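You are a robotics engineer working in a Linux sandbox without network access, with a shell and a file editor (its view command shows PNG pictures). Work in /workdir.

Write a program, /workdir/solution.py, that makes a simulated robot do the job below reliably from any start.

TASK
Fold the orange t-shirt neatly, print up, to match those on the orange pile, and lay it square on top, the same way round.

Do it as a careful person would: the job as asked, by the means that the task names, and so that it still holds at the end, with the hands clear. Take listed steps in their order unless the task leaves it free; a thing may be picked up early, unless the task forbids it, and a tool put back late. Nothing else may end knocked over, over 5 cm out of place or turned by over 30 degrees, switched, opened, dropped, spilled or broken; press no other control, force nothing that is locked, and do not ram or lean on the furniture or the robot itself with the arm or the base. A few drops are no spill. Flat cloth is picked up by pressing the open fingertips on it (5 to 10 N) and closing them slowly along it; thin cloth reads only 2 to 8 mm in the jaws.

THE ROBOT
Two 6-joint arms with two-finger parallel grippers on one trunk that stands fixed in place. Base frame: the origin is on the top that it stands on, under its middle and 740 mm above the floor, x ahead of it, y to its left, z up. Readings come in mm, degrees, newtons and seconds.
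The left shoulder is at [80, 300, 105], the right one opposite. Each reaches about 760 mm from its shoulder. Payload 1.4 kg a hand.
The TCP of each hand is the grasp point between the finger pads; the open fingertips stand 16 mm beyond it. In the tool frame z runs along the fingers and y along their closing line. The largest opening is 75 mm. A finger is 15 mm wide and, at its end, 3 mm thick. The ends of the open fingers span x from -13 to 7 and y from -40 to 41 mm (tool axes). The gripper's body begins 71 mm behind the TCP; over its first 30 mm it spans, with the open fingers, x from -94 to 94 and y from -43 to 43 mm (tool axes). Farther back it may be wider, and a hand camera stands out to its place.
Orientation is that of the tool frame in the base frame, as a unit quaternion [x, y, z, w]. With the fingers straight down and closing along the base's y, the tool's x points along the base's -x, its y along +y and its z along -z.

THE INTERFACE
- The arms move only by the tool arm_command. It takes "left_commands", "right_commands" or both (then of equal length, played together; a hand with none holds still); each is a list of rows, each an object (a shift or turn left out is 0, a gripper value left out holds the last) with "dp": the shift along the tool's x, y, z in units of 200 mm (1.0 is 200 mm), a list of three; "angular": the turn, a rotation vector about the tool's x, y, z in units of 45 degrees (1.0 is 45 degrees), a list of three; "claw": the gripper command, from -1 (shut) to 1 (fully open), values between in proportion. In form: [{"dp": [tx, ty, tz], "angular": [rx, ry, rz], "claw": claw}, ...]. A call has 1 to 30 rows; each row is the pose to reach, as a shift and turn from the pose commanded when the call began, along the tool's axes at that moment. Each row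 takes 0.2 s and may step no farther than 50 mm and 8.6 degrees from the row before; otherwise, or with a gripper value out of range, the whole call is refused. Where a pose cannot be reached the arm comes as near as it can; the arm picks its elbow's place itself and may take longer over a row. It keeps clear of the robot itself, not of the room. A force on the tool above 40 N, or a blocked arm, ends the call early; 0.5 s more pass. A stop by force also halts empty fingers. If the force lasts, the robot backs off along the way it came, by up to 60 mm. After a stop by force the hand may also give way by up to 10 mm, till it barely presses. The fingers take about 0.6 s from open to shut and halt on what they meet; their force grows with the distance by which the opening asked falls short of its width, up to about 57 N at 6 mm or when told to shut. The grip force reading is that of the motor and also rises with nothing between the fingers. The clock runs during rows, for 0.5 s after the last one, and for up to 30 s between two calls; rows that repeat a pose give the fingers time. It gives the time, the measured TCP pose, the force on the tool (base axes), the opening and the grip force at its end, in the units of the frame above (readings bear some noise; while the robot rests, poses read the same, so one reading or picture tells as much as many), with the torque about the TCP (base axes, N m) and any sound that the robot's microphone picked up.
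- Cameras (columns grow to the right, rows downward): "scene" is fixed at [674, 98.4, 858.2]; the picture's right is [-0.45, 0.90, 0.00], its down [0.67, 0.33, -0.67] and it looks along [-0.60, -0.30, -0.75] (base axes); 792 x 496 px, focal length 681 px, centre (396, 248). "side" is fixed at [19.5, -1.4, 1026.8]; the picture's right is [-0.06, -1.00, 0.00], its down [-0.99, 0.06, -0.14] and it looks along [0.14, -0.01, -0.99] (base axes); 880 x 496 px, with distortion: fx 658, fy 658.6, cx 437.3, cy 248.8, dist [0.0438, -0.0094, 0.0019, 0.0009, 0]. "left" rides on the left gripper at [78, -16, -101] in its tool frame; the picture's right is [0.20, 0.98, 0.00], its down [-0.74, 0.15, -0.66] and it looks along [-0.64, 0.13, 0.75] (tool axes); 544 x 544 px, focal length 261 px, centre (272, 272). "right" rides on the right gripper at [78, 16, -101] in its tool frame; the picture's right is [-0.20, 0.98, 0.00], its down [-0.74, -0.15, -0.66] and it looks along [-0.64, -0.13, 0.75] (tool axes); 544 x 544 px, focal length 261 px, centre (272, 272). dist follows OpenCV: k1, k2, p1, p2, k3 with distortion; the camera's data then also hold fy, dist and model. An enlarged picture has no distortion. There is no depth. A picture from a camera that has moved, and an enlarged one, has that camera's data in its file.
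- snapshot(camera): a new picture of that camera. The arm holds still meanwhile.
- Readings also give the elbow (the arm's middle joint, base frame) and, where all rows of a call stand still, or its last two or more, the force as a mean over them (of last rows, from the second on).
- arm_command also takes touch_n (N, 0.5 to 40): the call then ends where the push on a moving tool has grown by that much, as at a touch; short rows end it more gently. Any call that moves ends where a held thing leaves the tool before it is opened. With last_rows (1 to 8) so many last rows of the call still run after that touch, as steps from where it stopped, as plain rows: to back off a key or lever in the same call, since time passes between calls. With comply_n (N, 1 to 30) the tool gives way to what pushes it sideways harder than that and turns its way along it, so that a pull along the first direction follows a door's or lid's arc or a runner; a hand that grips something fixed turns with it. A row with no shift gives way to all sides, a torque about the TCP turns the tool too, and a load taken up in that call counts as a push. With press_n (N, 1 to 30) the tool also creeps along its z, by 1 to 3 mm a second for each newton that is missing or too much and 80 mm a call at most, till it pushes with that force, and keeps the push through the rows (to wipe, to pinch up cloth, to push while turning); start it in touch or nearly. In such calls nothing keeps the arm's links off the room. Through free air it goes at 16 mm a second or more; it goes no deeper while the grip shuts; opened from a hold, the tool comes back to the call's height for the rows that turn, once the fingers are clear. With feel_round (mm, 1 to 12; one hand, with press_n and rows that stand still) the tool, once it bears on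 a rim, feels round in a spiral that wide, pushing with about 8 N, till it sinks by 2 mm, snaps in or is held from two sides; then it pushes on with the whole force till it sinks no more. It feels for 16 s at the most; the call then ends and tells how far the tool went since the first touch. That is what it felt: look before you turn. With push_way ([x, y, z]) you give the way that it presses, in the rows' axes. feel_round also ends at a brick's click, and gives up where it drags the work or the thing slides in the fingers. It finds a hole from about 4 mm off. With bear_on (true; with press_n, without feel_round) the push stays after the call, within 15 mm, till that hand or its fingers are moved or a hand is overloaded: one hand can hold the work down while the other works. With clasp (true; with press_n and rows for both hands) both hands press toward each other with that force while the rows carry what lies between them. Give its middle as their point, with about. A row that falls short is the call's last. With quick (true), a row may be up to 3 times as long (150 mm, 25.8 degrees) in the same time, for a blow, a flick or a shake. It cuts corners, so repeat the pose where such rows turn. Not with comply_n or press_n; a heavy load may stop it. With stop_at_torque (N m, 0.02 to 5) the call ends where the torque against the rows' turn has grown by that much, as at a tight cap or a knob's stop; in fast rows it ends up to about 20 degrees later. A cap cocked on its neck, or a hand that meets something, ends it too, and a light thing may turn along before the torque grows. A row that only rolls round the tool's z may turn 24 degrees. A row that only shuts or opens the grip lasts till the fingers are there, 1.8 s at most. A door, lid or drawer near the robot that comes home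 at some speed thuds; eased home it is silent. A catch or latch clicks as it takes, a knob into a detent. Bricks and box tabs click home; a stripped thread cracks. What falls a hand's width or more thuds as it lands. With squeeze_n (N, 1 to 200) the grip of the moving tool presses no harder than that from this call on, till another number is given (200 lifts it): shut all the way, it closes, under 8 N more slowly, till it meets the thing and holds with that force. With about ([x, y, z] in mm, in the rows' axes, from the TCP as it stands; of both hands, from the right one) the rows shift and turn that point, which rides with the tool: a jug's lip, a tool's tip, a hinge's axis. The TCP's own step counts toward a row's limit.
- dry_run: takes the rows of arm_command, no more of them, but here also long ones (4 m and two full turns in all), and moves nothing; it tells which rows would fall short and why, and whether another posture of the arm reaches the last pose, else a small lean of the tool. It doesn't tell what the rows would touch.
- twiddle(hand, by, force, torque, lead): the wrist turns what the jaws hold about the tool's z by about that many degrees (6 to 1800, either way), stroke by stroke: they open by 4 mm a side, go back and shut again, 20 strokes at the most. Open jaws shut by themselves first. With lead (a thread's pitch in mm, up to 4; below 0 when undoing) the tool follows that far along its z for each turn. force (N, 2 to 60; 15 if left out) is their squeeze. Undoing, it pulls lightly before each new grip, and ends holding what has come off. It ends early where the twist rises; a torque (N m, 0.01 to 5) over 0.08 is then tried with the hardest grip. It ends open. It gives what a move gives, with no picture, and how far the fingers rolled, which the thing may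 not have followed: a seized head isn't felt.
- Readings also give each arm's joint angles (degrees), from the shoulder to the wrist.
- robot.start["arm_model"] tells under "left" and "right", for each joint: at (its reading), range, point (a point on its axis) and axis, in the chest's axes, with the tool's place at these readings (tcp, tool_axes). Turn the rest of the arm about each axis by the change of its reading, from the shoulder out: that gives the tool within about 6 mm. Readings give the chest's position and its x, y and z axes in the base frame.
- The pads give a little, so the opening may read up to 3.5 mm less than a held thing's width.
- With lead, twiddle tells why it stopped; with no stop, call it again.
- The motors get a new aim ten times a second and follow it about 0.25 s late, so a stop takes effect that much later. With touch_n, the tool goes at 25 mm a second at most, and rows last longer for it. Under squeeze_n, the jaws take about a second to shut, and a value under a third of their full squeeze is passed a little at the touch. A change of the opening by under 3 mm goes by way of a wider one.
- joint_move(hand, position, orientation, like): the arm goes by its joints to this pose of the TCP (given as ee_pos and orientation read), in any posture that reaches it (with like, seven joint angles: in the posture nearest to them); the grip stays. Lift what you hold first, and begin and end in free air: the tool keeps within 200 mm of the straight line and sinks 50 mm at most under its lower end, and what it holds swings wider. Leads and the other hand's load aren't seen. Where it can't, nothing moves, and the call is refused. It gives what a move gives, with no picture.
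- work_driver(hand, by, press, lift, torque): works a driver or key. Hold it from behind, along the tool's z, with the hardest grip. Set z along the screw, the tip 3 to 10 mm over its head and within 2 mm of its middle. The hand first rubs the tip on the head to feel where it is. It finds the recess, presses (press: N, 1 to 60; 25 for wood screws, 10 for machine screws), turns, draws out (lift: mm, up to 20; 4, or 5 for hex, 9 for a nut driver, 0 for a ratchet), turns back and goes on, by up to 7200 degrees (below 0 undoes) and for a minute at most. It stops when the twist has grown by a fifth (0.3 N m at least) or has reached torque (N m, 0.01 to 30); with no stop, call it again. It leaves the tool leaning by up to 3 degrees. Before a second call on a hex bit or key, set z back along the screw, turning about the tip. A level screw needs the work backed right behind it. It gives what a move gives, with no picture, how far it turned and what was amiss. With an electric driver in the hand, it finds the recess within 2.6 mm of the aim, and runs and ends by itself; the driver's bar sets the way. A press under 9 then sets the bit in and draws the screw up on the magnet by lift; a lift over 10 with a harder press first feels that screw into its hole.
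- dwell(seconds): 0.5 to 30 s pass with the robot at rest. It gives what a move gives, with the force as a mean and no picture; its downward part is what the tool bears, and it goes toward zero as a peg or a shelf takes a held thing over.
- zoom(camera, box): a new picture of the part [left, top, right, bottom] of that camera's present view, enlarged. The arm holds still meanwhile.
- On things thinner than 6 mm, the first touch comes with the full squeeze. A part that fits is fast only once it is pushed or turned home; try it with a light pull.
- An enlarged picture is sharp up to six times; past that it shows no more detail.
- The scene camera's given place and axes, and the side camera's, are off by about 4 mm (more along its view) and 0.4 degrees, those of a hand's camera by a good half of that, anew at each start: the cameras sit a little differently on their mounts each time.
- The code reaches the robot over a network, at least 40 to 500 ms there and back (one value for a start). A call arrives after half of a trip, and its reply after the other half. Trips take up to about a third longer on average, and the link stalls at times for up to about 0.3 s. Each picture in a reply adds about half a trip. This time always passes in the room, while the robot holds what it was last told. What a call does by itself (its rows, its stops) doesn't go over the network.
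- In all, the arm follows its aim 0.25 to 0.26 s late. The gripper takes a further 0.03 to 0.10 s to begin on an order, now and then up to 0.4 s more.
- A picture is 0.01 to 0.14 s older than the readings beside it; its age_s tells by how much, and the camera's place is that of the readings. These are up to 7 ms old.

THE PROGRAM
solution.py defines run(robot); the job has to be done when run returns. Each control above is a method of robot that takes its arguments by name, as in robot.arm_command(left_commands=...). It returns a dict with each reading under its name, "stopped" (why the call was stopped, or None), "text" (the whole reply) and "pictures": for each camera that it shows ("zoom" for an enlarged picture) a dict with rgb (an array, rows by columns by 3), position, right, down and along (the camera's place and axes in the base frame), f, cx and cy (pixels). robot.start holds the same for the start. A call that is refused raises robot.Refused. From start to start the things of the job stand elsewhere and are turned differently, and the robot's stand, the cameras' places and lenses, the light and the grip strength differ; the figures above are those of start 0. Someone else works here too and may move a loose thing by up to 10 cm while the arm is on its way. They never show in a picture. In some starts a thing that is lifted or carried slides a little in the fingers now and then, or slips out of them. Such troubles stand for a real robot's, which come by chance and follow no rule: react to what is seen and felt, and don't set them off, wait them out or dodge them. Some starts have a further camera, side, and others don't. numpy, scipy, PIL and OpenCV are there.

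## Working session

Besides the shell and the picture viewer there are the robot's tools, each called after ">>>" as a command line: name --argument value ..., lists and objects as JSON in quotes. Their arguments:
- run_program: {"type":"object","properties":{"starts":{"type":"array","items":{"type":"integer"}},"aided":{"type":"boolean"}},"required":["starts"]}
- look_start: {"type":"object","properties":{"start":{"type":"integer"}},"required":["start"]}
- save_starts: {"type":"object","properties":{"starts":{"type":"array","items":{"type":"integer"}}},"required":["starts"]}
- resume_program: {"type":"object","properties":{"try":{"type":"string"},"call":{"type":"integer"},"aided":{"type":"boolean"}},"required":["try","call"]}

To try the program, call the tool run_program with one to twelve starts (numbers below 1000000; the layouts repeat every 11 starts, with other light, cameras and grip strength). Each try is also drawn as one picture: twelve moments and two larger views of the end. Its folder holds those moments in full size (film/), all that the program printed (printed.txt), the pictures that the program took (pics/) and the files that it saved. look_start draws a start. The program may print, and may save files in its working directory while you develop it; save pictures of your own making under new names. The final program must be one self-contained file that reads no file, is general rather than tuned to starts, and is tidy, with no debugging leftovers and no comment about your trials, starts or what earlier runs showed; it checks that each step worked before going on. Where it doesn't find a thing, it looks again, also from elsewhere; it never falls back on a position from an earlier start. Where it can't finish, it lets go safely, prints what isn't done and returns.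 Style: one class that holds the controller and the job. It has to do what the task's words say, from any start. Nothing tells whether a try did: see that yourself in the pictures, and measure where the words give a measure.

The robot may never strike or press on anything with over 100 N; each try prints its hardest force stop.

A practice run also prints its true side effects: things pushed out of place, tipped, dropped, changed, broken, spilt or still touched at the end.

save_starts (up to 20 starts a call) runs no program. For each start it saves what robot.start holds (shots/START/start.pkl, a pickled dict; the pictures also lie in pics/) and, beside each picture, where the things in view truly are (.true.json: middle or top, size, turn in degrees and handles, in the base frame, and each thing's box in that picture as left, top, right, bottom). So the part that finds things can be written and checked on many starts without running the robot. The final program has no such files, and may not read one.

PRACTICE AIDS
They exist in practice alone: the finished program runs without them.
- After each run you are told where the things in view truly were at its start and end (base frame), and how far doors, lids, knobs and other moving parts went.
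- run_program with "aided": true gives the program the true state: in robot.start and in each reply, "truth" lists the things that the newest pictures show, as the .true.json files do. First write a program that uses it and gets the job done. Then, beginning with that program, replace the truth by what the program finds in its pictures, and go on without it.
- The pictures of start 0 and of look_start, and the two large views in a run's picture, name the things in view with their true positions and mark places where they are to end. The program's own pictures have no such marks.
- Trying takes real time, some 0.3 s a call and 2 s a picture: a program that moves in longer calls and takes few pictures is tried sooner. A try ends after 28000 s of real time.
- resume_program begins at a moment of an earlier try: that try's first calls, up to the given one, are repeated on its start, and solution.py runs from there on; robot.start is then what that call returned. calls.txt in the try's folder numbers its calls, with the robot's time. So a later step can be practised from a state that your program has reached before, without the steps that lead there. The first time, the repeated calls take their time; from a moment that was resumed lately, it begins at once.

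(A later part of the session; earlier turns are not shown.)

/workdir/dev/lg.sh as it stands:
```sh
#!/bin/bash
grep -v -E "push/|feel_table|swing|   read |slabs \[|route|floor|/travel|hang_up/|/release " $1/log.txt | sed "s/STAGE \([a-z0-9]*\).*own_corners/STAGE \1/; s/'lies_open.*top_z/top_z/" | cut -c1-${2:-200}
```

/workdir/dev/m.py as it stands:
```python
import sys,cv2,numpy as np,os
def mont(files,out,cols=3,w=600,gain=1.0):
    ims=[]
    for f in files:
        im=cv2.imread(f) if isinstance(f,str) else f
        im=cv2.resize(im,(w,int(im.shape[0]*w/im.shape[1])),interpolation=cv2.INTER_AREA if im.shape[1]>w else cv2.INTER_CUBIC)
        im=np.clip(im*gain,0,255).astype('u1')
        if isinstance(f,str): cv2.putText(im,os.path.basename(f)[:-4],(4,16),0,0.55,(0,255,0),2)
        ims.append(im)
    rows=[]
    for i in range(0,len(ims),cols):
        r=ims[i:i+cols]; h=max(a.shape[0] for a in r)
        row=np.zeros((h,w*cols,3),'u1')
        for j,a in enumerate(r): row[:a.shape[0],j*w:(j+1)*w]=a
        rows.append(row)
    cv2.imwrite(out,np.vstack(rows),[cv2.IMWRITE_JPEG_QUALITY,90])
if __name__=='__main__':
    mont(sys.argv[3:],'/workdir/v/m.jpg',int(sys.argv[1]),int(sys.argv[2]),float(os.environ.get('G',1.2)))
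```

```bash
cd /workdir && bash dev/lg.sh runs/038_start57 200 | sed -n '/find_middle/,/TROUBLE/p' | cut -c1-260 | head -60; ls runs/038_start57/z* runs/038_start64/z*
```

```text
   look find_middle area 148588 print 1186
   NOTE sides [501.4, 42.4, 186.0] [-170.5, 169.1]
   aim left [-0.8, -6.9]
   aim right [2.6, -2.5]
#112 pinch/pinch 16 t=235/1554 l[259, 163, 58] F[0, 0, -2] w3.2 r[286, -120, 57] F[0, 0, -2] w3.2 
   PINCH None ('left', [256, 164], -83, [0, -4]) ('right', [282, -121], 95, [-1, 9])
   span 339.8
   STAGE mid': [[348.0, 117.0, 107.0], [352.0, -130.0, 111.0], [369.0, -199.0, 166.0], [403.0, 225.0, 178.0]], 'lies_open': 0.15, 'neck': [397.0, -11.0, 81.0]}
#118 halve/lay_down 19 t=247/1641 l[137, 148, 36] F[1, -2, 1] w2.8 r[268, -139, 34] F[2, 3, 0] w3.2 
   T [[275, 186, 2], [391, -39, 2], [388, -149, 1], [203, 231, 6]] [409, 97, 2] 0.5 37.0
   look measure area 92928 print 1132
   NOTE measured [390.2, 92.1, 206.4] -22.0 233.8 1.5 -245.4 227.0 tops [23, 14, 5, -4, -14, -26, -18, -15, -15, -18, -27, -19, -10, 2, 14, 21, 29]
   STAGE half': [[275.0, 186.0, 2.0], [391.0, -39.0, 2.0], [388.0, -149.0, 1.0], [203.0, 231.0, 6.0]], 'lies_open': 0.51, 'neck': [409.0, 97.0, 2.0]}
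   aim left [3.8, -2.8]
   aim right [2.7, -6.9]
#132 pinch/pinch 16 t=269/1701 l[410, -2, 40] F[-6, 4, -1] w4.4 r[232, -87, 33] F[1, -1, -3] w4.0 
   PINCH None ('left', [410, -1], 26, [8, 4]) ('right', [229, -87], 26, [31, 15])
   NOTE hold {'line': array([338.53175009, -41.88105934,  26.40377123]), 'side': -1, 'left': {'along': np.float64(86.63068067409631), 'spare': np.float64(1.1732841062669106), 'error': array([ 2.206444
#133 set_aside/fold_sides 30 t=277/1760 l[281, 241, 392] F[0, -1, 3] w4.0 r[262, 22, 393] F[1, 1, 3] w3.6 
#134 set_aside/fold_sides 1 t=278/1767 l[272, 249, 391] F[0, 0, 4] w4.0 r[270, 30, 391] F[0, 0, 3] w3.6 
#135 fold_sides/follow 1 t=279/1774 l[274, 252, 390] F[0, -1, -3] w4.0 r[277, 32, 389] F[-3, -5, -7] w3.6 
#136 fold_sides/follow 2 t=280/1781 l[261, 247, 371] F[0, 2, 3] w4.0 r[268, 33, 376] F[1, 0, 2] w3.6 
#137 fold_sides/follow 4 t=282/1791 l[217, 247, 309] F[0, -1, 3] w4.0 r[222, 36, 295] F[3, 4, 4] w3.6 
#138 fold_sides/follow 2 t=283/1798 l[208, 245, 271] F[0, 2, 2] w4.0 r[217, 37, 280] F[-1, -3, -7] w3.6 
#139 fold_sides/follow 4 t=285/1808 l[268, 245, 211] F[0, 1, 2] w4.0 r[276, 33, 219] F[0, 1, 3] w3.6 
#140 fold_sides/follow 5 t=287/1820 l[341, 248, 148] F[0, 1, 2] w4.0 r[346, 36, 147] F[0, 0, 2] w3.6 
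#141 fold_sides/follow 4 t=288/1833 l[390, 248, 73] F[-4, 1, -2] w4.0 r[400, 36, 84] F[0, 1, 2] w3.6 
#142 fold_sides/follow 3 t=290/1843 l[429, 247, 40] F[-5, 0, 0] w4.0 r[429, 37, 34] F[-1, 0, 1] w3.6 
#143 fold_sides/follow 1 t=291/1852 l[432, 248, 40] F[-2, 0, 1] w4.0 r[431, 38, 34] F[-5, -2, 0] w3.6 
   STAGE lay': [[299.0, 196.0, 7.0], [389.0, 217.0, 2.0], [385.0, 168.0, 1.0], [258.0, 193.0, 2.0]], 'lies_open': 0.39, 'neck': [371.0, 284.0, 2.0]}
#146 set_aside/fold_sides 7 t=294/1876 l[479, 249, 59] F[-6, 0, 0] w45.2 r[478, 41, 61] F[-8, -4, -1] w45.2 
   T [[300, 197, 7], [389, 217, 2], [388, 167, 1], [259, 194, 1]] [373, 283, 2] 0.4 42.0
   look measure area 74816 print 1176
   NOTE measured [358.6, 268.8, 273.4] -20.4 253.4 2.0 -125.4 180.9 tops [999, 999, 39, 2, -8, -9, -6, -6, -9, -14, -29, -20, -14, -7, 1, 8, 17]
   STAGE half': [[300.0, 197.0, 7.0], [389.0, 217.0, 2.0], [388.0, 167.0, 1.0], [259.0, 194.0, 1.0]], 'lies_open': 0.4, 'neck': [373.0, 283.0, 2.0]}
   TROUBLE prepare the shirt did not fold neatly in half
runs/038_start57/z116_hang.jpg
runs/038_start57/z124_half_side.jpg
runs/038_start57/z124_half_side.pkl
runs/038_start57/z125_half_scene.jpg
runs/038_start57/z125_half_scene.pkl
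runs/038_start57/z144_lay_side.jpg
runs/038_start57/z144_lay_side.pkl
runs/038_start57/z145_lay_scene.jpg
runs/038_start57/z145_lay_scene.pkl
runs/038_start57/z152_half_side.jpg
runs/038_start57/z152_half_side.pkl
runs/038_start57/z153_half_scene.jpg
runs/038_start57/z153_half_scene.pkl
runs/038_start64/z095_hang.jpg
runs/038_start64/z103_half_side.jpg
runs/038_start64/z103_half_side.pkl
runs/038_start64/z104_half_scene.jpg
runs/038_start64/z104_half_scene.pkl
runs/038_start64/z125_lay_side.jpg
runs/038_start64/z125_lay_side.pkl
runs/038_start64/z126_lay_scene.jpg
runs/038_start64/z126_lay_scene.pkl
runs/038_start64/z133_half_side.jpg
runs/038_start64/z133_half_side.pkl
runs/038_start64/z134_half_scene.jpg
runs/038_start64/z134_half_scene.pkl
```

```bash
cd /workdir && python3 dev/m.py 4 490 runs/038_start57/{z116_hang,z125_half_scene,z145_lay_scene,z153_half_scene}.jpg runs/038_start64/{z095_hang,z104_half_scene,z126_lay_scene,z134_half_scene}.jpg runs/038_start58/z*hang.jpg runs/038_start58/z164_half_scene.jpg runs/038_start58/z092_half_scene.jpg; grep -E "NOTE (fold|sides)|aim|   T " runs/038_start58/log.txt | cut -c1-200 | tail -32; grep -E "NOTE (fold|sides)|aim" runs/038_start{55,56,61,64}/log.txt | cut -c1-200
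```

```text
   T [[123, -3, 2], [179, -64, 4], [167, -120, 1], [158, 60, 1]] [288, -81, 9] 0.2 88.0
   T [[306, 161, 2], [274, 137, 11], [282, -89, 21], [310, -43, 19]] [317, -288, 54] 0.3 70.0
   T [[204, 248, 40], [428, 83, 2], [224, -39, 26], [243, 7, 23]] [217, -253, 37] 0.4 60.0
   T [[351, 153, 4], [210, 242, 23], [145, -43, 16], [307, -205, 1]] [212, -246, 38] 0.4 58.0
   T [[132, -156, 17], [133, 144, 26], [340, 153, 3], [398, -223, 13]] [497, 13, 6] 0.7 57.0
   T [[488, -158, 2], [495, 125, 2], [322, 157, 3], [359, -233, 13]] [478, 10, 2] 0.5 47.0
   NOTE fold [497.4, -10.0, 179.1] 0.0 235.9
   aim left [-0.8, 21.7]
   aim right [5.6, 2.3]
   T [[202, -145, 1], [302, 130, 3], [440, 165, 19], [266, -263, 1]] [246, -20, 6] 0.5 37.0
   T [[202, -145, 1], [302, 130, 3], [440, 165, 19], [266, -263, 1]] [246, -20, 6] 0.5 37.0
   T [[302, -96, 2], [330, -39, 12], [322, 285, 65], [284, -210, 9]] [229, 57, 4] 0.3 76.0
   T [[486, -191, 6], [509, 138, 11], [223, 252, 55], [198, -255, 35]] [180, -11, 2] 0.6 65.0
   T [[143, -169, 42], [146, 171, 41], [410, 222, 4], [451, -199, 14]] [520, -21, 5] 0.8 53.0
   T [[488, -194, 4], [499, 135, 12], [403, 227, 4], [426, -206, 14]] [503, -31, 2] 0.5 29.0
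   NOTE fold [533.0, -18.8, 179.3] -0.0 269.0
   aim left [-0.7, 19.5]
   aim right [4.1, 0.0]
   T [[198, -179, 2], [351, 70, 2], [412, 161, 8], [206, -206, 1]] [236, -8, 2] 0.5 32.0
   aim left [-0.2, 29.4]
   aim right [-15.7, -42.9]
   T [[325, 199, 2], [379, 217, 2], [380, 130, 1], [278, 214, 1]] [365, 293, 2] 0.4 61.0
   T [[325, 199, 2], [379, 217, 2], [380, 130, 1], [278, 214, 1]] [365, 293, 2] 0.4 61.0
   T [[272, 91, 2], [259, 187, 2], [292, 237, 1], [235, -71, 3]] [238, 172, 2] 0.3 79.0
   T [[286, -36, 2], [382, 193, 2], [230, 115, 1], [294, -292, 46]] [330, -61, 9] 0.4 67.0
runs/038_start55/log.txt:   NOTE sides [518.5, 21.0, 181.8] [-169.5, 166.5]
runs/038_start55/log.txt:   aim left [4.0, 13.1]
runs/038_start55/log.txt:   aim right [0.6, 7.7]
runs/038_start55/log.txt:   aim left [-1.0, 13.5]
runs/038_start55/log.txt:   aim right [-0.4, 1.9]
runs/038_start55/log.txt:   aim left [-4.9, 11.8]
runs/038_start55/log.txt:   aim right [10.4, 2.2]
runs/038_start56/log.txt:   NOTE sides [473.9, 21.1, 176.8] [-167.0, 170.9]
runs/038_start56/log.txt:   aim left [-12.1, 10.2]
runs/038_start56/log.txt:   aim right [-7.1, 1.2]
runs/038_start56/log.txt:   aim left [-2.7, 7.5]
runs/038_start56/log.txt:   aim right [2.1, -7.8]
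runs/038_start61/log.txt:   NOTE sides [482.8, 32.8, 182.0] [-176.2, 136.0]
runs/038_start61/log.txt:   aim left [2.4, 6.0]
runs/038_start61/log.txt:   aim right [-4.3, -12.6]
runs/038_start61/log.txt:   aim left [4.2, 5.6]
runs/038_start61/log.txt:   aim right [-6.3, -15.4]
runs/038_start61/log.txt:   aim left [0.2, 2.8]
runs/038_start61/log.txt:   aim right [9.2, -21.3]
runs/038_start64/log.txt:   NOTE sides [502.4, 9.7, 179.0] [-167.9, 166.2]
runs/038_start64/log.txt:   aim left [-6.8, 13.0]
runs/038_start64/log.txt:   aim right [-0.2, 7.4]
runs/038_start64/log.txt:   aim left [-4.2, 10.6]
runs/038_start64/log.txt:   aim right [4.7, 2.5]
```

View /workdir/v/m.jpg

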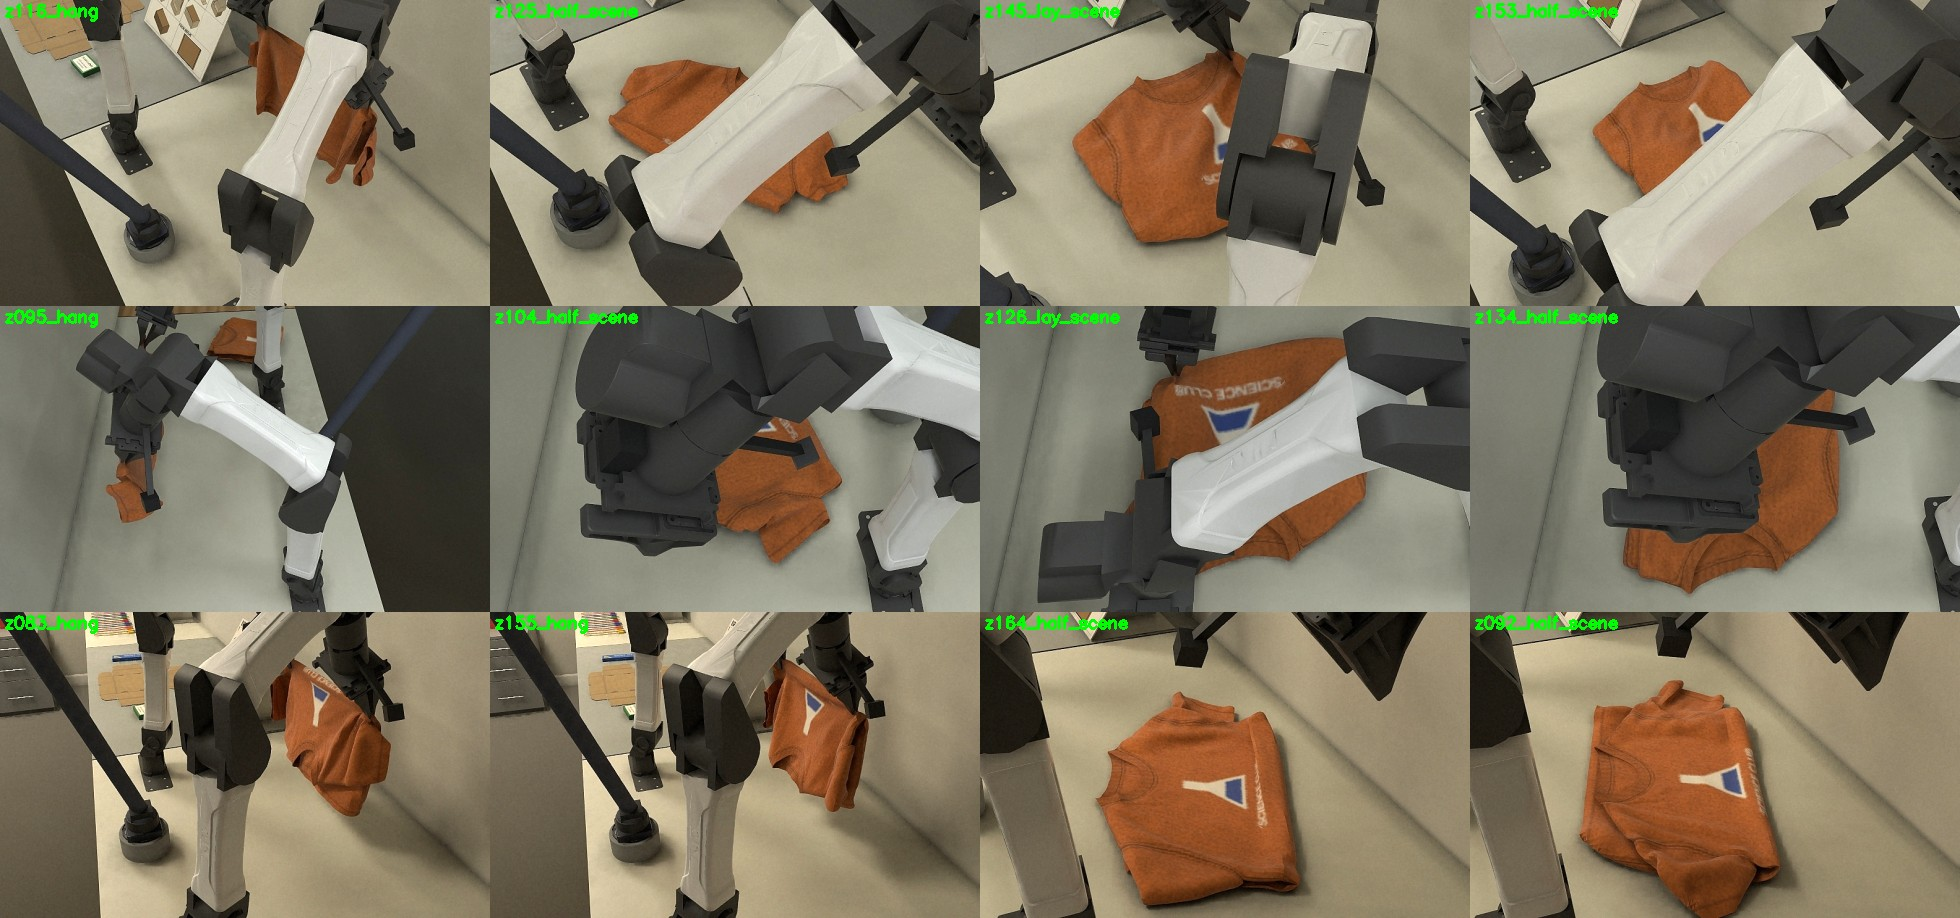

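```bash
cd /workdir && cat > dev/foldpos.py <<'E'
import sys,re,ast,numpy as np
for d in sys.argv[1:]:
    T=None; kind=None; aims=[]; pin=[]; out=[]; Tb=None
    for l in open(d+'/log.txt'):
        if l.startswith('   T [['):
            T=np.array(ast.literal_eval(re.search(r'T (\[\[.*?\]\])',l).group(1)))
        elif 'NOTE sides' in l:
            lie=np.array(ast.literal_eval(re.search(r'(\[.*?\])',l).group(1))); u=np.array([np.cos(np.radians(lie[2])),np.sin(np.radians(lie[2]))])
            kind='UP hem0 %s'%np.int_((T[:2,:2]-lie[:2])@u); aims=[]; pin=[]
        elif 'NOTE fold' in l:
            lie=np.array(ast.literal_eval(re.search(r'(\[.*?\])',l).group(1))); u=np.array([np.cos(np.radians(lie[2])),np.sin(np.radians(lie[2]))])
            kind='dn bot %s hem0 %s'%(l.split()[-1],np.int_((T[:2,:2]-lie[:2])@u)); aims=[]; pin=[]
        elif l.startswith('   aim'): aims.append(np.int_(ast.literal_eval(re.search(r'(\[.*?\])',l).group(1))).tolist())
        elif 'pinch/pinch' in l or 'pinch_any/pinch' in l: pin.append(re.findall(r'w([\d.]+)',l))
        elif 'NOTE measured' in l:
            m=re.search(r'(\[.*?\]) (\S+) (\S+) (\S+)',l); lie=np.array(ast.literal_eval(m.group(1))); u=np.array([np.cos(np.radians(lie[2])),np.sin(np.radians(lie[2]))])
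            h=(T[:2,:2]-lie[:2])@u
            if kind: print(d[5:],kind,'aims',aims,'w',pin,'-> top',m.group(2),'bottom',m.group(3),'hem',np.int_(h),'true fold',int((464+h.mean())/2)); kind=None; first=True
            elif first: print('            after aside: top',m.group(2),'bottom',m.group(3),'hem',np.int_(h)); first=False
E
python3 dev/foldpos.py runs/03[678]_start*
```

```text
036_start34 UP hem0 [303 390] aims [[-2, 14], [2, -5]] w [['3.2', '3.2']] -> top -16.7 bottom 214.1 hem [63 11] true fold 250
036_start34 UP hem0 [433 411] aims [[-5, 10], [1, -6]] w [['3.2', '2.9']] -> top -23.1 bottom 217.7 hem [57 13] true fold 249
036_start35 dn bot 221.7 hem0 [-30 -18] aims [[-2, 2], [0, 0]] w [['3.7', '3.4']] -> top -22.5 bottom 220.8 hem [ 7 23] true fold 239
            after aside: top -20.5 bottom 223.6 hem [-8  3]
036_start36 dn bot 216.3 hem0 [-26 -14] aims [[-2, 15], [3, -4]] w [['3.2', '3.4']] -> top -17.7 bottom 220.9 hem [23 34] true fold 246
            after aside: top -18.6 bottom 222.2 hem [-9 18]
036_start37 UP hem0 [369 404] aims [[-1, 3], [3, -15]] w [['3.1', '3.1']] -> top -22.0 bottom 226.1 hem [26 39] true fold 248
            after aside: top -18.1 bottom 227.7 hem [ 7 30]
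036_start38 dn bot 219.5 hem0 [-27 -18] aims [[-8, 16], [-1, 0]] w [['3.3', '3.7']] -> top -57.5 bottom 193.6 hem [ -5 -23] true fold 224
036_start38 dn bot 215.0 hem0 [-17  -6] aims [[-9, 13], [-1, 0]] w [['3.3', '3.7']] -> top -28.9 bottom 214.4 hem [-1  5] true fold 233
            after aside: top -25.7 bottom 203.6 hem [-15   3]
036_start39 dn bot 224.8 hem0 [ -7 -11] aims [[-5, 7], [-7, -21]] w [['1.9', '3.4'], ['52.8'], ['3.9']] -> top -16.1 bottom 231.3 hem [20 46] true fold 248
            after aside: top -10.6 bottom 225.4 hem [22 50]
036_start40 UP hem0 [363 356] aims [[-10, 10], [-8, -11]] w [['3.6', '2.2'], ['53.3'], ['4.0']] -> top -36.5 bottom 203.8 hem [6 2] true fold 234
036_start40 UP hem0 [391 376] aims [[-10, 10], [-16, -10]] w [['3.2', '0.0'], ['52.9'], ['2.9']] -> top -46.2 bottom 196.8 hem [-8 15] true fold 233
036_start41 dn bot 223.4 hem0 [-12 -21] aims [[0, -1], [-2, -12]] w [['3.2', '3.2']] -> top -23.6 bottom 223.7 hem [40  4] true fold 243
            after aside: top -25.8 bottom 232.5 hem [5 6]
036_start42 dn bot 227.2 hem0 [ 8 -6] aims [[-7, 9], [1, 0]] w [['3.2', '2.5'], ['53.5'], ['3.2']] -> top -21.3 bottom 212.7 hem [ 42 -10] true fold 239
            after aside: top -27.7 bottom 213.9 hem [-16 -24]
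036_start43 dn bot 224.2 hem0 [ -8 -22] aims [[0, -4], [-1, -13]] w [['2.8', '3.4']] -> top -23.2 bottom 220.0 hem [18 12] true fold 239
            after aside: top -21.3 bottom 223.8 hem [ 6 17]
036_start44 UP hem0 [319 368] aims [[-1, 2], [2, 0]] w [['4.2', '3.1']] -> top -15.6 bottom 220.5 hem [42 22] true fold 248
            after aside: top -17.0 bottom 227.1 hem [ 4 -4]
037_start20 dn bot 242.0 hem0 [ 17 -14] aims [[-5, 7], [-1, 2]] w [['3.4', '3.7']] -> top -23.1 bottom 223.7 hem [-14  51] true fold 241
037_start33 dn bot 228.2 hem0 [23 16] aims [[0, 0], [-2, 2]] w [['3.8', '3.8']] -> top -22.1 bottom 212.1 hem [-15 -13] true fold 224
037_start38 dn bot 228.4 hem0 [-18  -7] aims [[-7, 15], [-1, 1]] w [['3.3', '3.3']] -> top -41.0 bottom 200.5 hem [-4 11] true fold 233
037_start38 dn bot 263.5 hem0 [ 6 34] aims [[-8, 16], [-1, 1]] w [['3.3', '4.1']] -> top -25.8 bottom 216.8 hem [35 15] true fold 244
037_start40 dn bot 240.0 hem0 [15  1] aims [[-8, 15], [-6, -12]] w [['3.6', '3.2']] -> top -23.2 bottom 212.3 hem [0 5] true fold 233
037_start43 dn bot 222.7 hem0 [-7 -9] aims [[0, -7], [-2, -12]] w [['3.4', '3.7']] -> top -21.5 bottom 229.7 hem [46 30] true fold 251
037_start45 dn bot 245.7 hem0 [-10  12] aims [[-4, 18], [-2, 0]] w [['3.4', '0.0'], ['53.2'], ['3.4']] -> top -17.0 bottom 226.4 hem [ 2 34] true fold 241
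037_start46 dn bot 230.3 hem0 [  1 -15] aims [[-1, -4], [0, -2]] w [['3.6', '3.2']] -> top -13.4 bottom 231.0 hem [42 36] true fold 251
037_start47 UP hem0 [320 354] aims [[-2, 18], [9, -13]] w [['3.2', '3.2']] -> top -27.0 bottom 215.8 hem [23 -8] true fold 235
037_start48 UP hem0 [327 389] aims [[1, 2], [4, -15]] w [['3.0', '3.0']] -> top -19.8 bottom 230.0 hem [49 19] true fold 249
037_start50 dn bot 230.6 hem0 [  3 -12] aims [[-3, 0], [-7, -15]] w [['3.1', '2.7']] -> top -23.3 bottom 215.6 hem [ 9 33] true fold 242
037_start52 dn bot 231.9 hem0 [-12 -12] aims [[-8, -1], [-5, -7]] w [['3.3', '3.0']] -> top -17.9 bottom 222.2 hem [45 15] true fold 247
038_start53 dn bot 226.8 hem0 [-8 -4] aims [[0, 3], [2, 0]] w [['3.1', '3.2']] -> top -18.2 bottom 228.1 hem [11 36] true fold 244
            after aside: top -12.3 bottom 224.3 hem [12 13]
038_start54 dn bot 230.6 hem0 [-19  -3] aims [[-2, -3], [0, -7]] w [['3.1', '3.4']] -> top -17.1 bottom 225.5 hem [64 56] true fold 262
            after aside: top -14.8 bottom 228.3 hem [ 4 23]
038_start55 UP hem0 [406 397] aims [[4, 13], [0, 7]] w [['3.1', '3.1']] -> top -16.6 bottom 235.4 hem [48 51] true fold 256
            after aside: top -17.2 bottom 240.4 hem [31 53]
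038_start56 UP hem0 [334 349] aims [[-12, 10], [-7, 1]] w [['3.2', '3.1']] -> top -16.0 bottom 232.4 hem [57 22] true fold 252
038_start57 UP hem0 [332 392] aims [[0, -6], [2, -2]] w [['3.2', '3.2']] -> top -22.0 bottom 233.8 hem [61 57] true fold 261
            after aside: top -20.4 bottom 253.4 hem [68 53]
038_start58 dn bot 235.9 hem0 [7 4] aims [[0, 21], [5, 2]] w [['3.6', '4.0']] -> top -37.7 bottom 199.5 hem [-10 -28] true fold 222
038_start58 dn bot 269.0 hem0 [42 35] aims [[0, 19], [4, 0]] w [['2.5', '4.0'], ['52.9'], ['4.7']] -> top -21.2 bottom 235.6 hem [29 52] true fold 252
            after aside: top -7.9 bottom 259.3 hem [90 72]
038_start59 dn bot 236.9 hem0 [15 23] aims [[-1, -12], [0, -18]] w [['2.8', '4.2']] -> top -19.2 bottom 220.3 hem [-6 61] true fold 245
            after aside: top -29.3 bottom 208.0 hem [-27   2]
038_start61 UP hem0 [354 334] aims [[2, 6], [-4, -12]] w [['3.8', '3.0']] -> top -23.4 bottom 221.7 hem [18 19] true fold 241
            after aside: top -16.5 bottom 241.4 hem [32 26]
038_start62 dn bot 230.2 hem0 [ 7 -3] aims [[0, 9], [1, -10]] w [['3.2', '3.2']] -> top -19.8 bottom 227.5 hem [41 37] true fold 251
            after aside: top -12.6 bottom 235.7 hem [37 43]
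038_start63 dn bot 228.9 hem0 [-1  2] aims [[0, 1], [-2, -7]] w [['3.5', '3.7']] -> top -21.2 bottom 229.8 hem [37 39] true fold 251
            after aside: top -12.3 bottom 229.4 hem [ 6 33]
038_start64 UP hem0 [362 363] aims [[-6, 13], [0, 7]] w [['3.5', '2.0'], ['52.8'], ['4.2']] -> top -16.3 bottom 234.7 hem [11 69] true fold 252
            after aside: top -8.8 bottom 253.7 hem [79 76]
```

```bash
cd /workdir && bash dev/lg.sh runs/038_start56 330 | tail -32 | head -22; echo; grep -nE "slabs|push|route|floor|TROUBLE|feel_table" runs/038_start61/log.txt | cut -c1-220 | tail -70
```

```text
#127 fold_sides/follow 4 t=231/1649 l[270, 249, 208] F[0, 0, 2] w4.2 r[276, 41, 208] F[0, 1, 2] w4.1 
#128 fold_sides/follow 4 t=232/1662 l[342, 242, 153] F[0, 1, 3] w4.2 r[344, 39, 146] F[0, 0, 3] w4.1 
#129 fold_sides/follow 4 t=234/1675 l[390, 245, 73] F[-4, -1, 0] w4.2 r[400, 41, 81] F[-1, 1, 2] w4.1 
#130 fold_sides/follow 3 t=235/1687 l[431, 244, 40] F[-6, 0, 0] w4.2 r[430, 44, 35] F[-2, 0, 1] w4.1 
#131 fold_sides/follow 1 t=236/1694 l[434, 244, 41] F[-1, 0, 1] w4.2 r[431, 44, 36] F[-1, 0, 2] w4.1 
   STAGE lay': [[266.0, 234.0, 2.0], [421.0, 240.0, 6.0], [390.0, 211.0, 1.0], [246.0, 115.0, 1.0]], 'lies_open': 0.35, 'neck': [346.0, 271.0, 2.0]}
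#134 set_aside/fold_sides 7 t=238/1712 l[447, 247, 39] F[1, 0, 1] w44.7 r[452, 42, 24] F[8, 5, 0] w45.1 ['the left forearm leant on something, up to 21 N', 'stopped in row 5 (left hand): the arm was blocked; the commanded pose is now the measured one']
   TROUBLE prepare a move ended early (stopped in row 5 (left hand): the arm was blocked; the commanded pose is now the measured one)
#135 attempt/recover 3 t=240/1720 l[447, 247, 39] F[1, 1, 0] w44.7 ['the left forearm leant on something, up to 7 N']
#136 recover/attempt 4 t=241/1730 l[459, 248, 194] F[0, 0, -1] w44.7 ['the left forearm leant on something, up to 6 N']
#137 attempt/recover 3 t=242/1739 r[451, 42, 24] F[5, 3, 1] w45.1 
#138 recover/attempt 4 t=244/1748 r[451, 46, 195] F[1, 0, -2] w45.1 
#139 joint_move []
#140 joint_move []
   T [[266, 234, 2], [421, 240, 5], [390, 210, 1], [246, 115, 1]] [343, 272, 4] 0.4 41.0
   look open_out area 66932 print 1020
#145 pinch/pinch 17 t=255/1780 l[466, 243, 53] F[0, 0, -3] w3.7 
   PINCH None ('left', [465, 243], 28, [26, 14])
#146 take_ends/draw_out 19 t=259/1812 l[294, -22, 582] F[-1, 1, -1] w3.7 
#147 take_ends/draw_out 8 t=261/1825 l[300, -36, 568] F[2, -3, 7] w3.7 
#148 take_ends/draw_out 21 t=266/1857 l[303, 284, 66] F[0, 0, 0] w3.7 
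   T [[263, -94, 2], [347, -113, 11], [287, 257, 1], [320, 24, 4]] [292, 234, 2] 0.3 81.0

268:   slabs [[304, -201, 21], [318, -196, 22]] believed [321.0, -188.0, 23.7]
284:   slabs [[304, -201, 21], [318, -196, 22]] believed [321.0, -188.0, 23.7]
299:   slabs [[304, -201, 21], [318, -196, 22]] believed [321.0, -188.0, 23.7]
314:   slabs [[304, -201, 21], [318, -196, 22]] believed [321.0, -188.0, 23.7]
329:   slabs [[304, -201, 21], [318, -196, 22]] believed [321.0, -188.0, 23.7]
343:   slabs [[304, -201, 21], [318, -196, 22]] believed [321.0, -188.0, 23.7]
345:   slabs [[304, -201, 21], [318, -196, 22]] believed [321.0, -188.0, 23.7]
347:   route [192.2, -547.6, 19.5]
348:   push -98 184 skew -32 lean 5 from [321.0, -188.0, 23.7]
349:#340 feel_table/swing 13 t=493/2877 r[337, -27, 128] F[-4, -5, -4] w74.9 
350:#341 feel_table/feel_table 5 t=495/2877 r[343, -22, 75] F[0, 0, 2] w74.9 
351:#342 feel_table/feel_table 2 t=496/2879 r[344, -21, 47] F[0, 0, 1] w74.9 
352:#343 feel_table/feel_table 2 t=497/2882 r[344, -21, 28] F[0, 0, 7] w74.9 
353:#344 feel_table/feel_table 1 t=498/2886 r[344, -19, 27] F[0, 2, 12] w74.9 
354:   floor 11.2
355:#345 push/push 1 t=498/2890 r[343, -19, 36] F[-2, -2, -1] w74.9 
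356:#346 push/push 4 t=500/2897 r[339, -57, 39] F[5, 5, 0] w74.9 
357:#347 push/push 4 t=501/2906 r[333, -101, 39] F[4, 5, 2] w74.9 
358:#348 push/push 4 t=502/2913 r[329, -146, 39] F[4, 5, 2] w74.9 
359:#349 push/push 4 t=504/2922 r[324, -189, 40] F[4, 3, 3] w74.9 
360:#350 push/push 4 t=505/2930 r[316, -236, 39] F[4, 3, 3] w74.9 
361:#351 push/push 4 t=507/2936 r[325, -210, 135] F[1, -1, 0] w74.9 
366:   located [285.9, -387.1, 26.0] slabs [[284, -325, 19], [290, -371, 20]]
367:   route [192.2, -547.6, 19.5]
368:   push -84 92 skew -20 lean 5 from [285.9, -387.1, 26.0]
369:#356 feel_table/swing 18 t=517/2945 r[273, -229, 128] F[4, 2, 2] w74.9 
370:#357 feel_table/feel_table 5 t=519/2946 r[267, -232, 69] F[0, 0, 1] w74.9 
371:#358 feel_table/feel_table 2 t=520/2947 r[268, -232, 42] F[0, 0, 2] w74.9 
372:#359 feel_table/feel_table 2 t=521/2948 r[271, -230, 39] F[-4, 2, 21] w74.5 
373:#360 feel_table/feel_table 3 t=522/2949 r[278, -226, 123] F[0, -1, -1] w74.9 
374:   floor None
375:#361 feel_table/swing 3 t=523/2950 r[276, -202, 130] F[4, 2, 2] w74.9 
376:#362 feel_table/feel_table 5 t=525/2951 r[267, -207, 70] F[-1, 0, 2] w74.9 
377:#363 feel_table/feel_table 2 t=526/2952 r[267, -207, 43] F[0, 1, 2] w74.9 
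378:#364 feel_table/feel_table 2 t=527/2953 r[269, -205, 36] F[-3, 4, 16] w74.5 
379:#365 feel_table/feel_table 3 t=528/2955 r[276, -202, 124] F[0, 0, -1] w74.9 
380:   floor None
381:   TROUBLE return_pile the fingers came down on the pile
392:   located [285.7, -386.9, 25.2] slabs [[284, -325, 19], [290, -371, 20]]
393:   route [192.2, -547.6, 19.5]
394:   push -84 93 skew -19 lean 5 from [285.7, -386.9, 25.2]
395:#376 feel_table/swing 18 t=546/2966 r[273, -228, 127] F[3, 2, 1] w74.9 
396:#377 feel_table/feel_table 5 t=548/2967 r[268, -231, 69] F[-1, 0, 1] w74.9 
397:#378 feel_table/feel_table 2 t=549/2968 r[268, -231, 42] F[0, 0, 3] w74.9 
398:#379 feel_table/feel_table 2 t=550/2969 r[270, -230, 39] F[-4, 2, 21] w74.5 
399:#380 feel_table/feel_table 3 t=551/2971 r[278, -227, 122] F[0, 0, 0] w74.9 
400:   floor None
401:#381 feel_table/swing 3 t=552/2971 r[276, -204, 129] F[2, 1, 1] w74.9 
402:#382 feel_table/feel_table 5 t=554/2972 r[266, -209, 69] F[0, -1, 2] w74.9 
403:#383 feel_table/feel_table 2 t=555/2973 r[267, -209, 42] F[0, 0, 1] w74.9 
404:#384 feel_table/feel_table 2 t=556/2974 r[270, -206, 36] F[-3, 2, 16] w74.5 
405:#385 feel_table/feel_table 3 t=557/2975 r[275, -203, 122] F[0, 0, 0] w74.9 
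406:   floor None
407:   TROUBLE return_pile the fingers came down on the pile
418:   located [285.5, -387.1, 25.2] slabs [[284, -325, 19], [290, -371, 20]]
419:   route [192.2, -547.6, 19.5]
420:   push -84 93 skew -19 lean 5 from [285.5, -387.1, 25.2]
421:#396 feel_table/swing 18 t=576/2986 r[272, -230, 128] F[3, 1, 2] w74.9 
422:#397 feel_table/feel_table 5 t=577/2987 r[267, -232, 69] F[0, 0, 2] w74.9 
423:#398 feel_table/feel_table 2 t=578/2988 r[268, -231, 41] F[0, 0, 2] w74.9 
424:#399 feel_table/feel_table 2 t=579/2990 r[269, -231, 39] F[-5, 3, 22] w74.5 
425:#400 feel_table/feel_table 3 t=580/2991 r[278, -228, 121] F[0, 1, -1] w74.9 
426:   floor None
427:#401 feel_table/swing 3 t=581/2992 r[275, -207, 126] F[2, 1, 1] w74.9 
428:#402 feel_table/feel_table 5 t=583/2992 r[266, -210, 69] F[0, 0, 1] w74.9 
429:#403 feel_table/feel_table 2 t=584/2993 r[267, -210, 42] F[0, 0, 1] w74.9 
430:#404 feel_table/feel_table 2 t=585/2994 r[269, -207, 37] F[-3, 3, 17] w74.5 
431:#405 feel_table/feel_table 3 t=586/2995 r[276, -202, 120] F[0, 0, -1] w74.9 
432:   floor None
433:   TROUBLE return_pile the fingers came down on the pile
```

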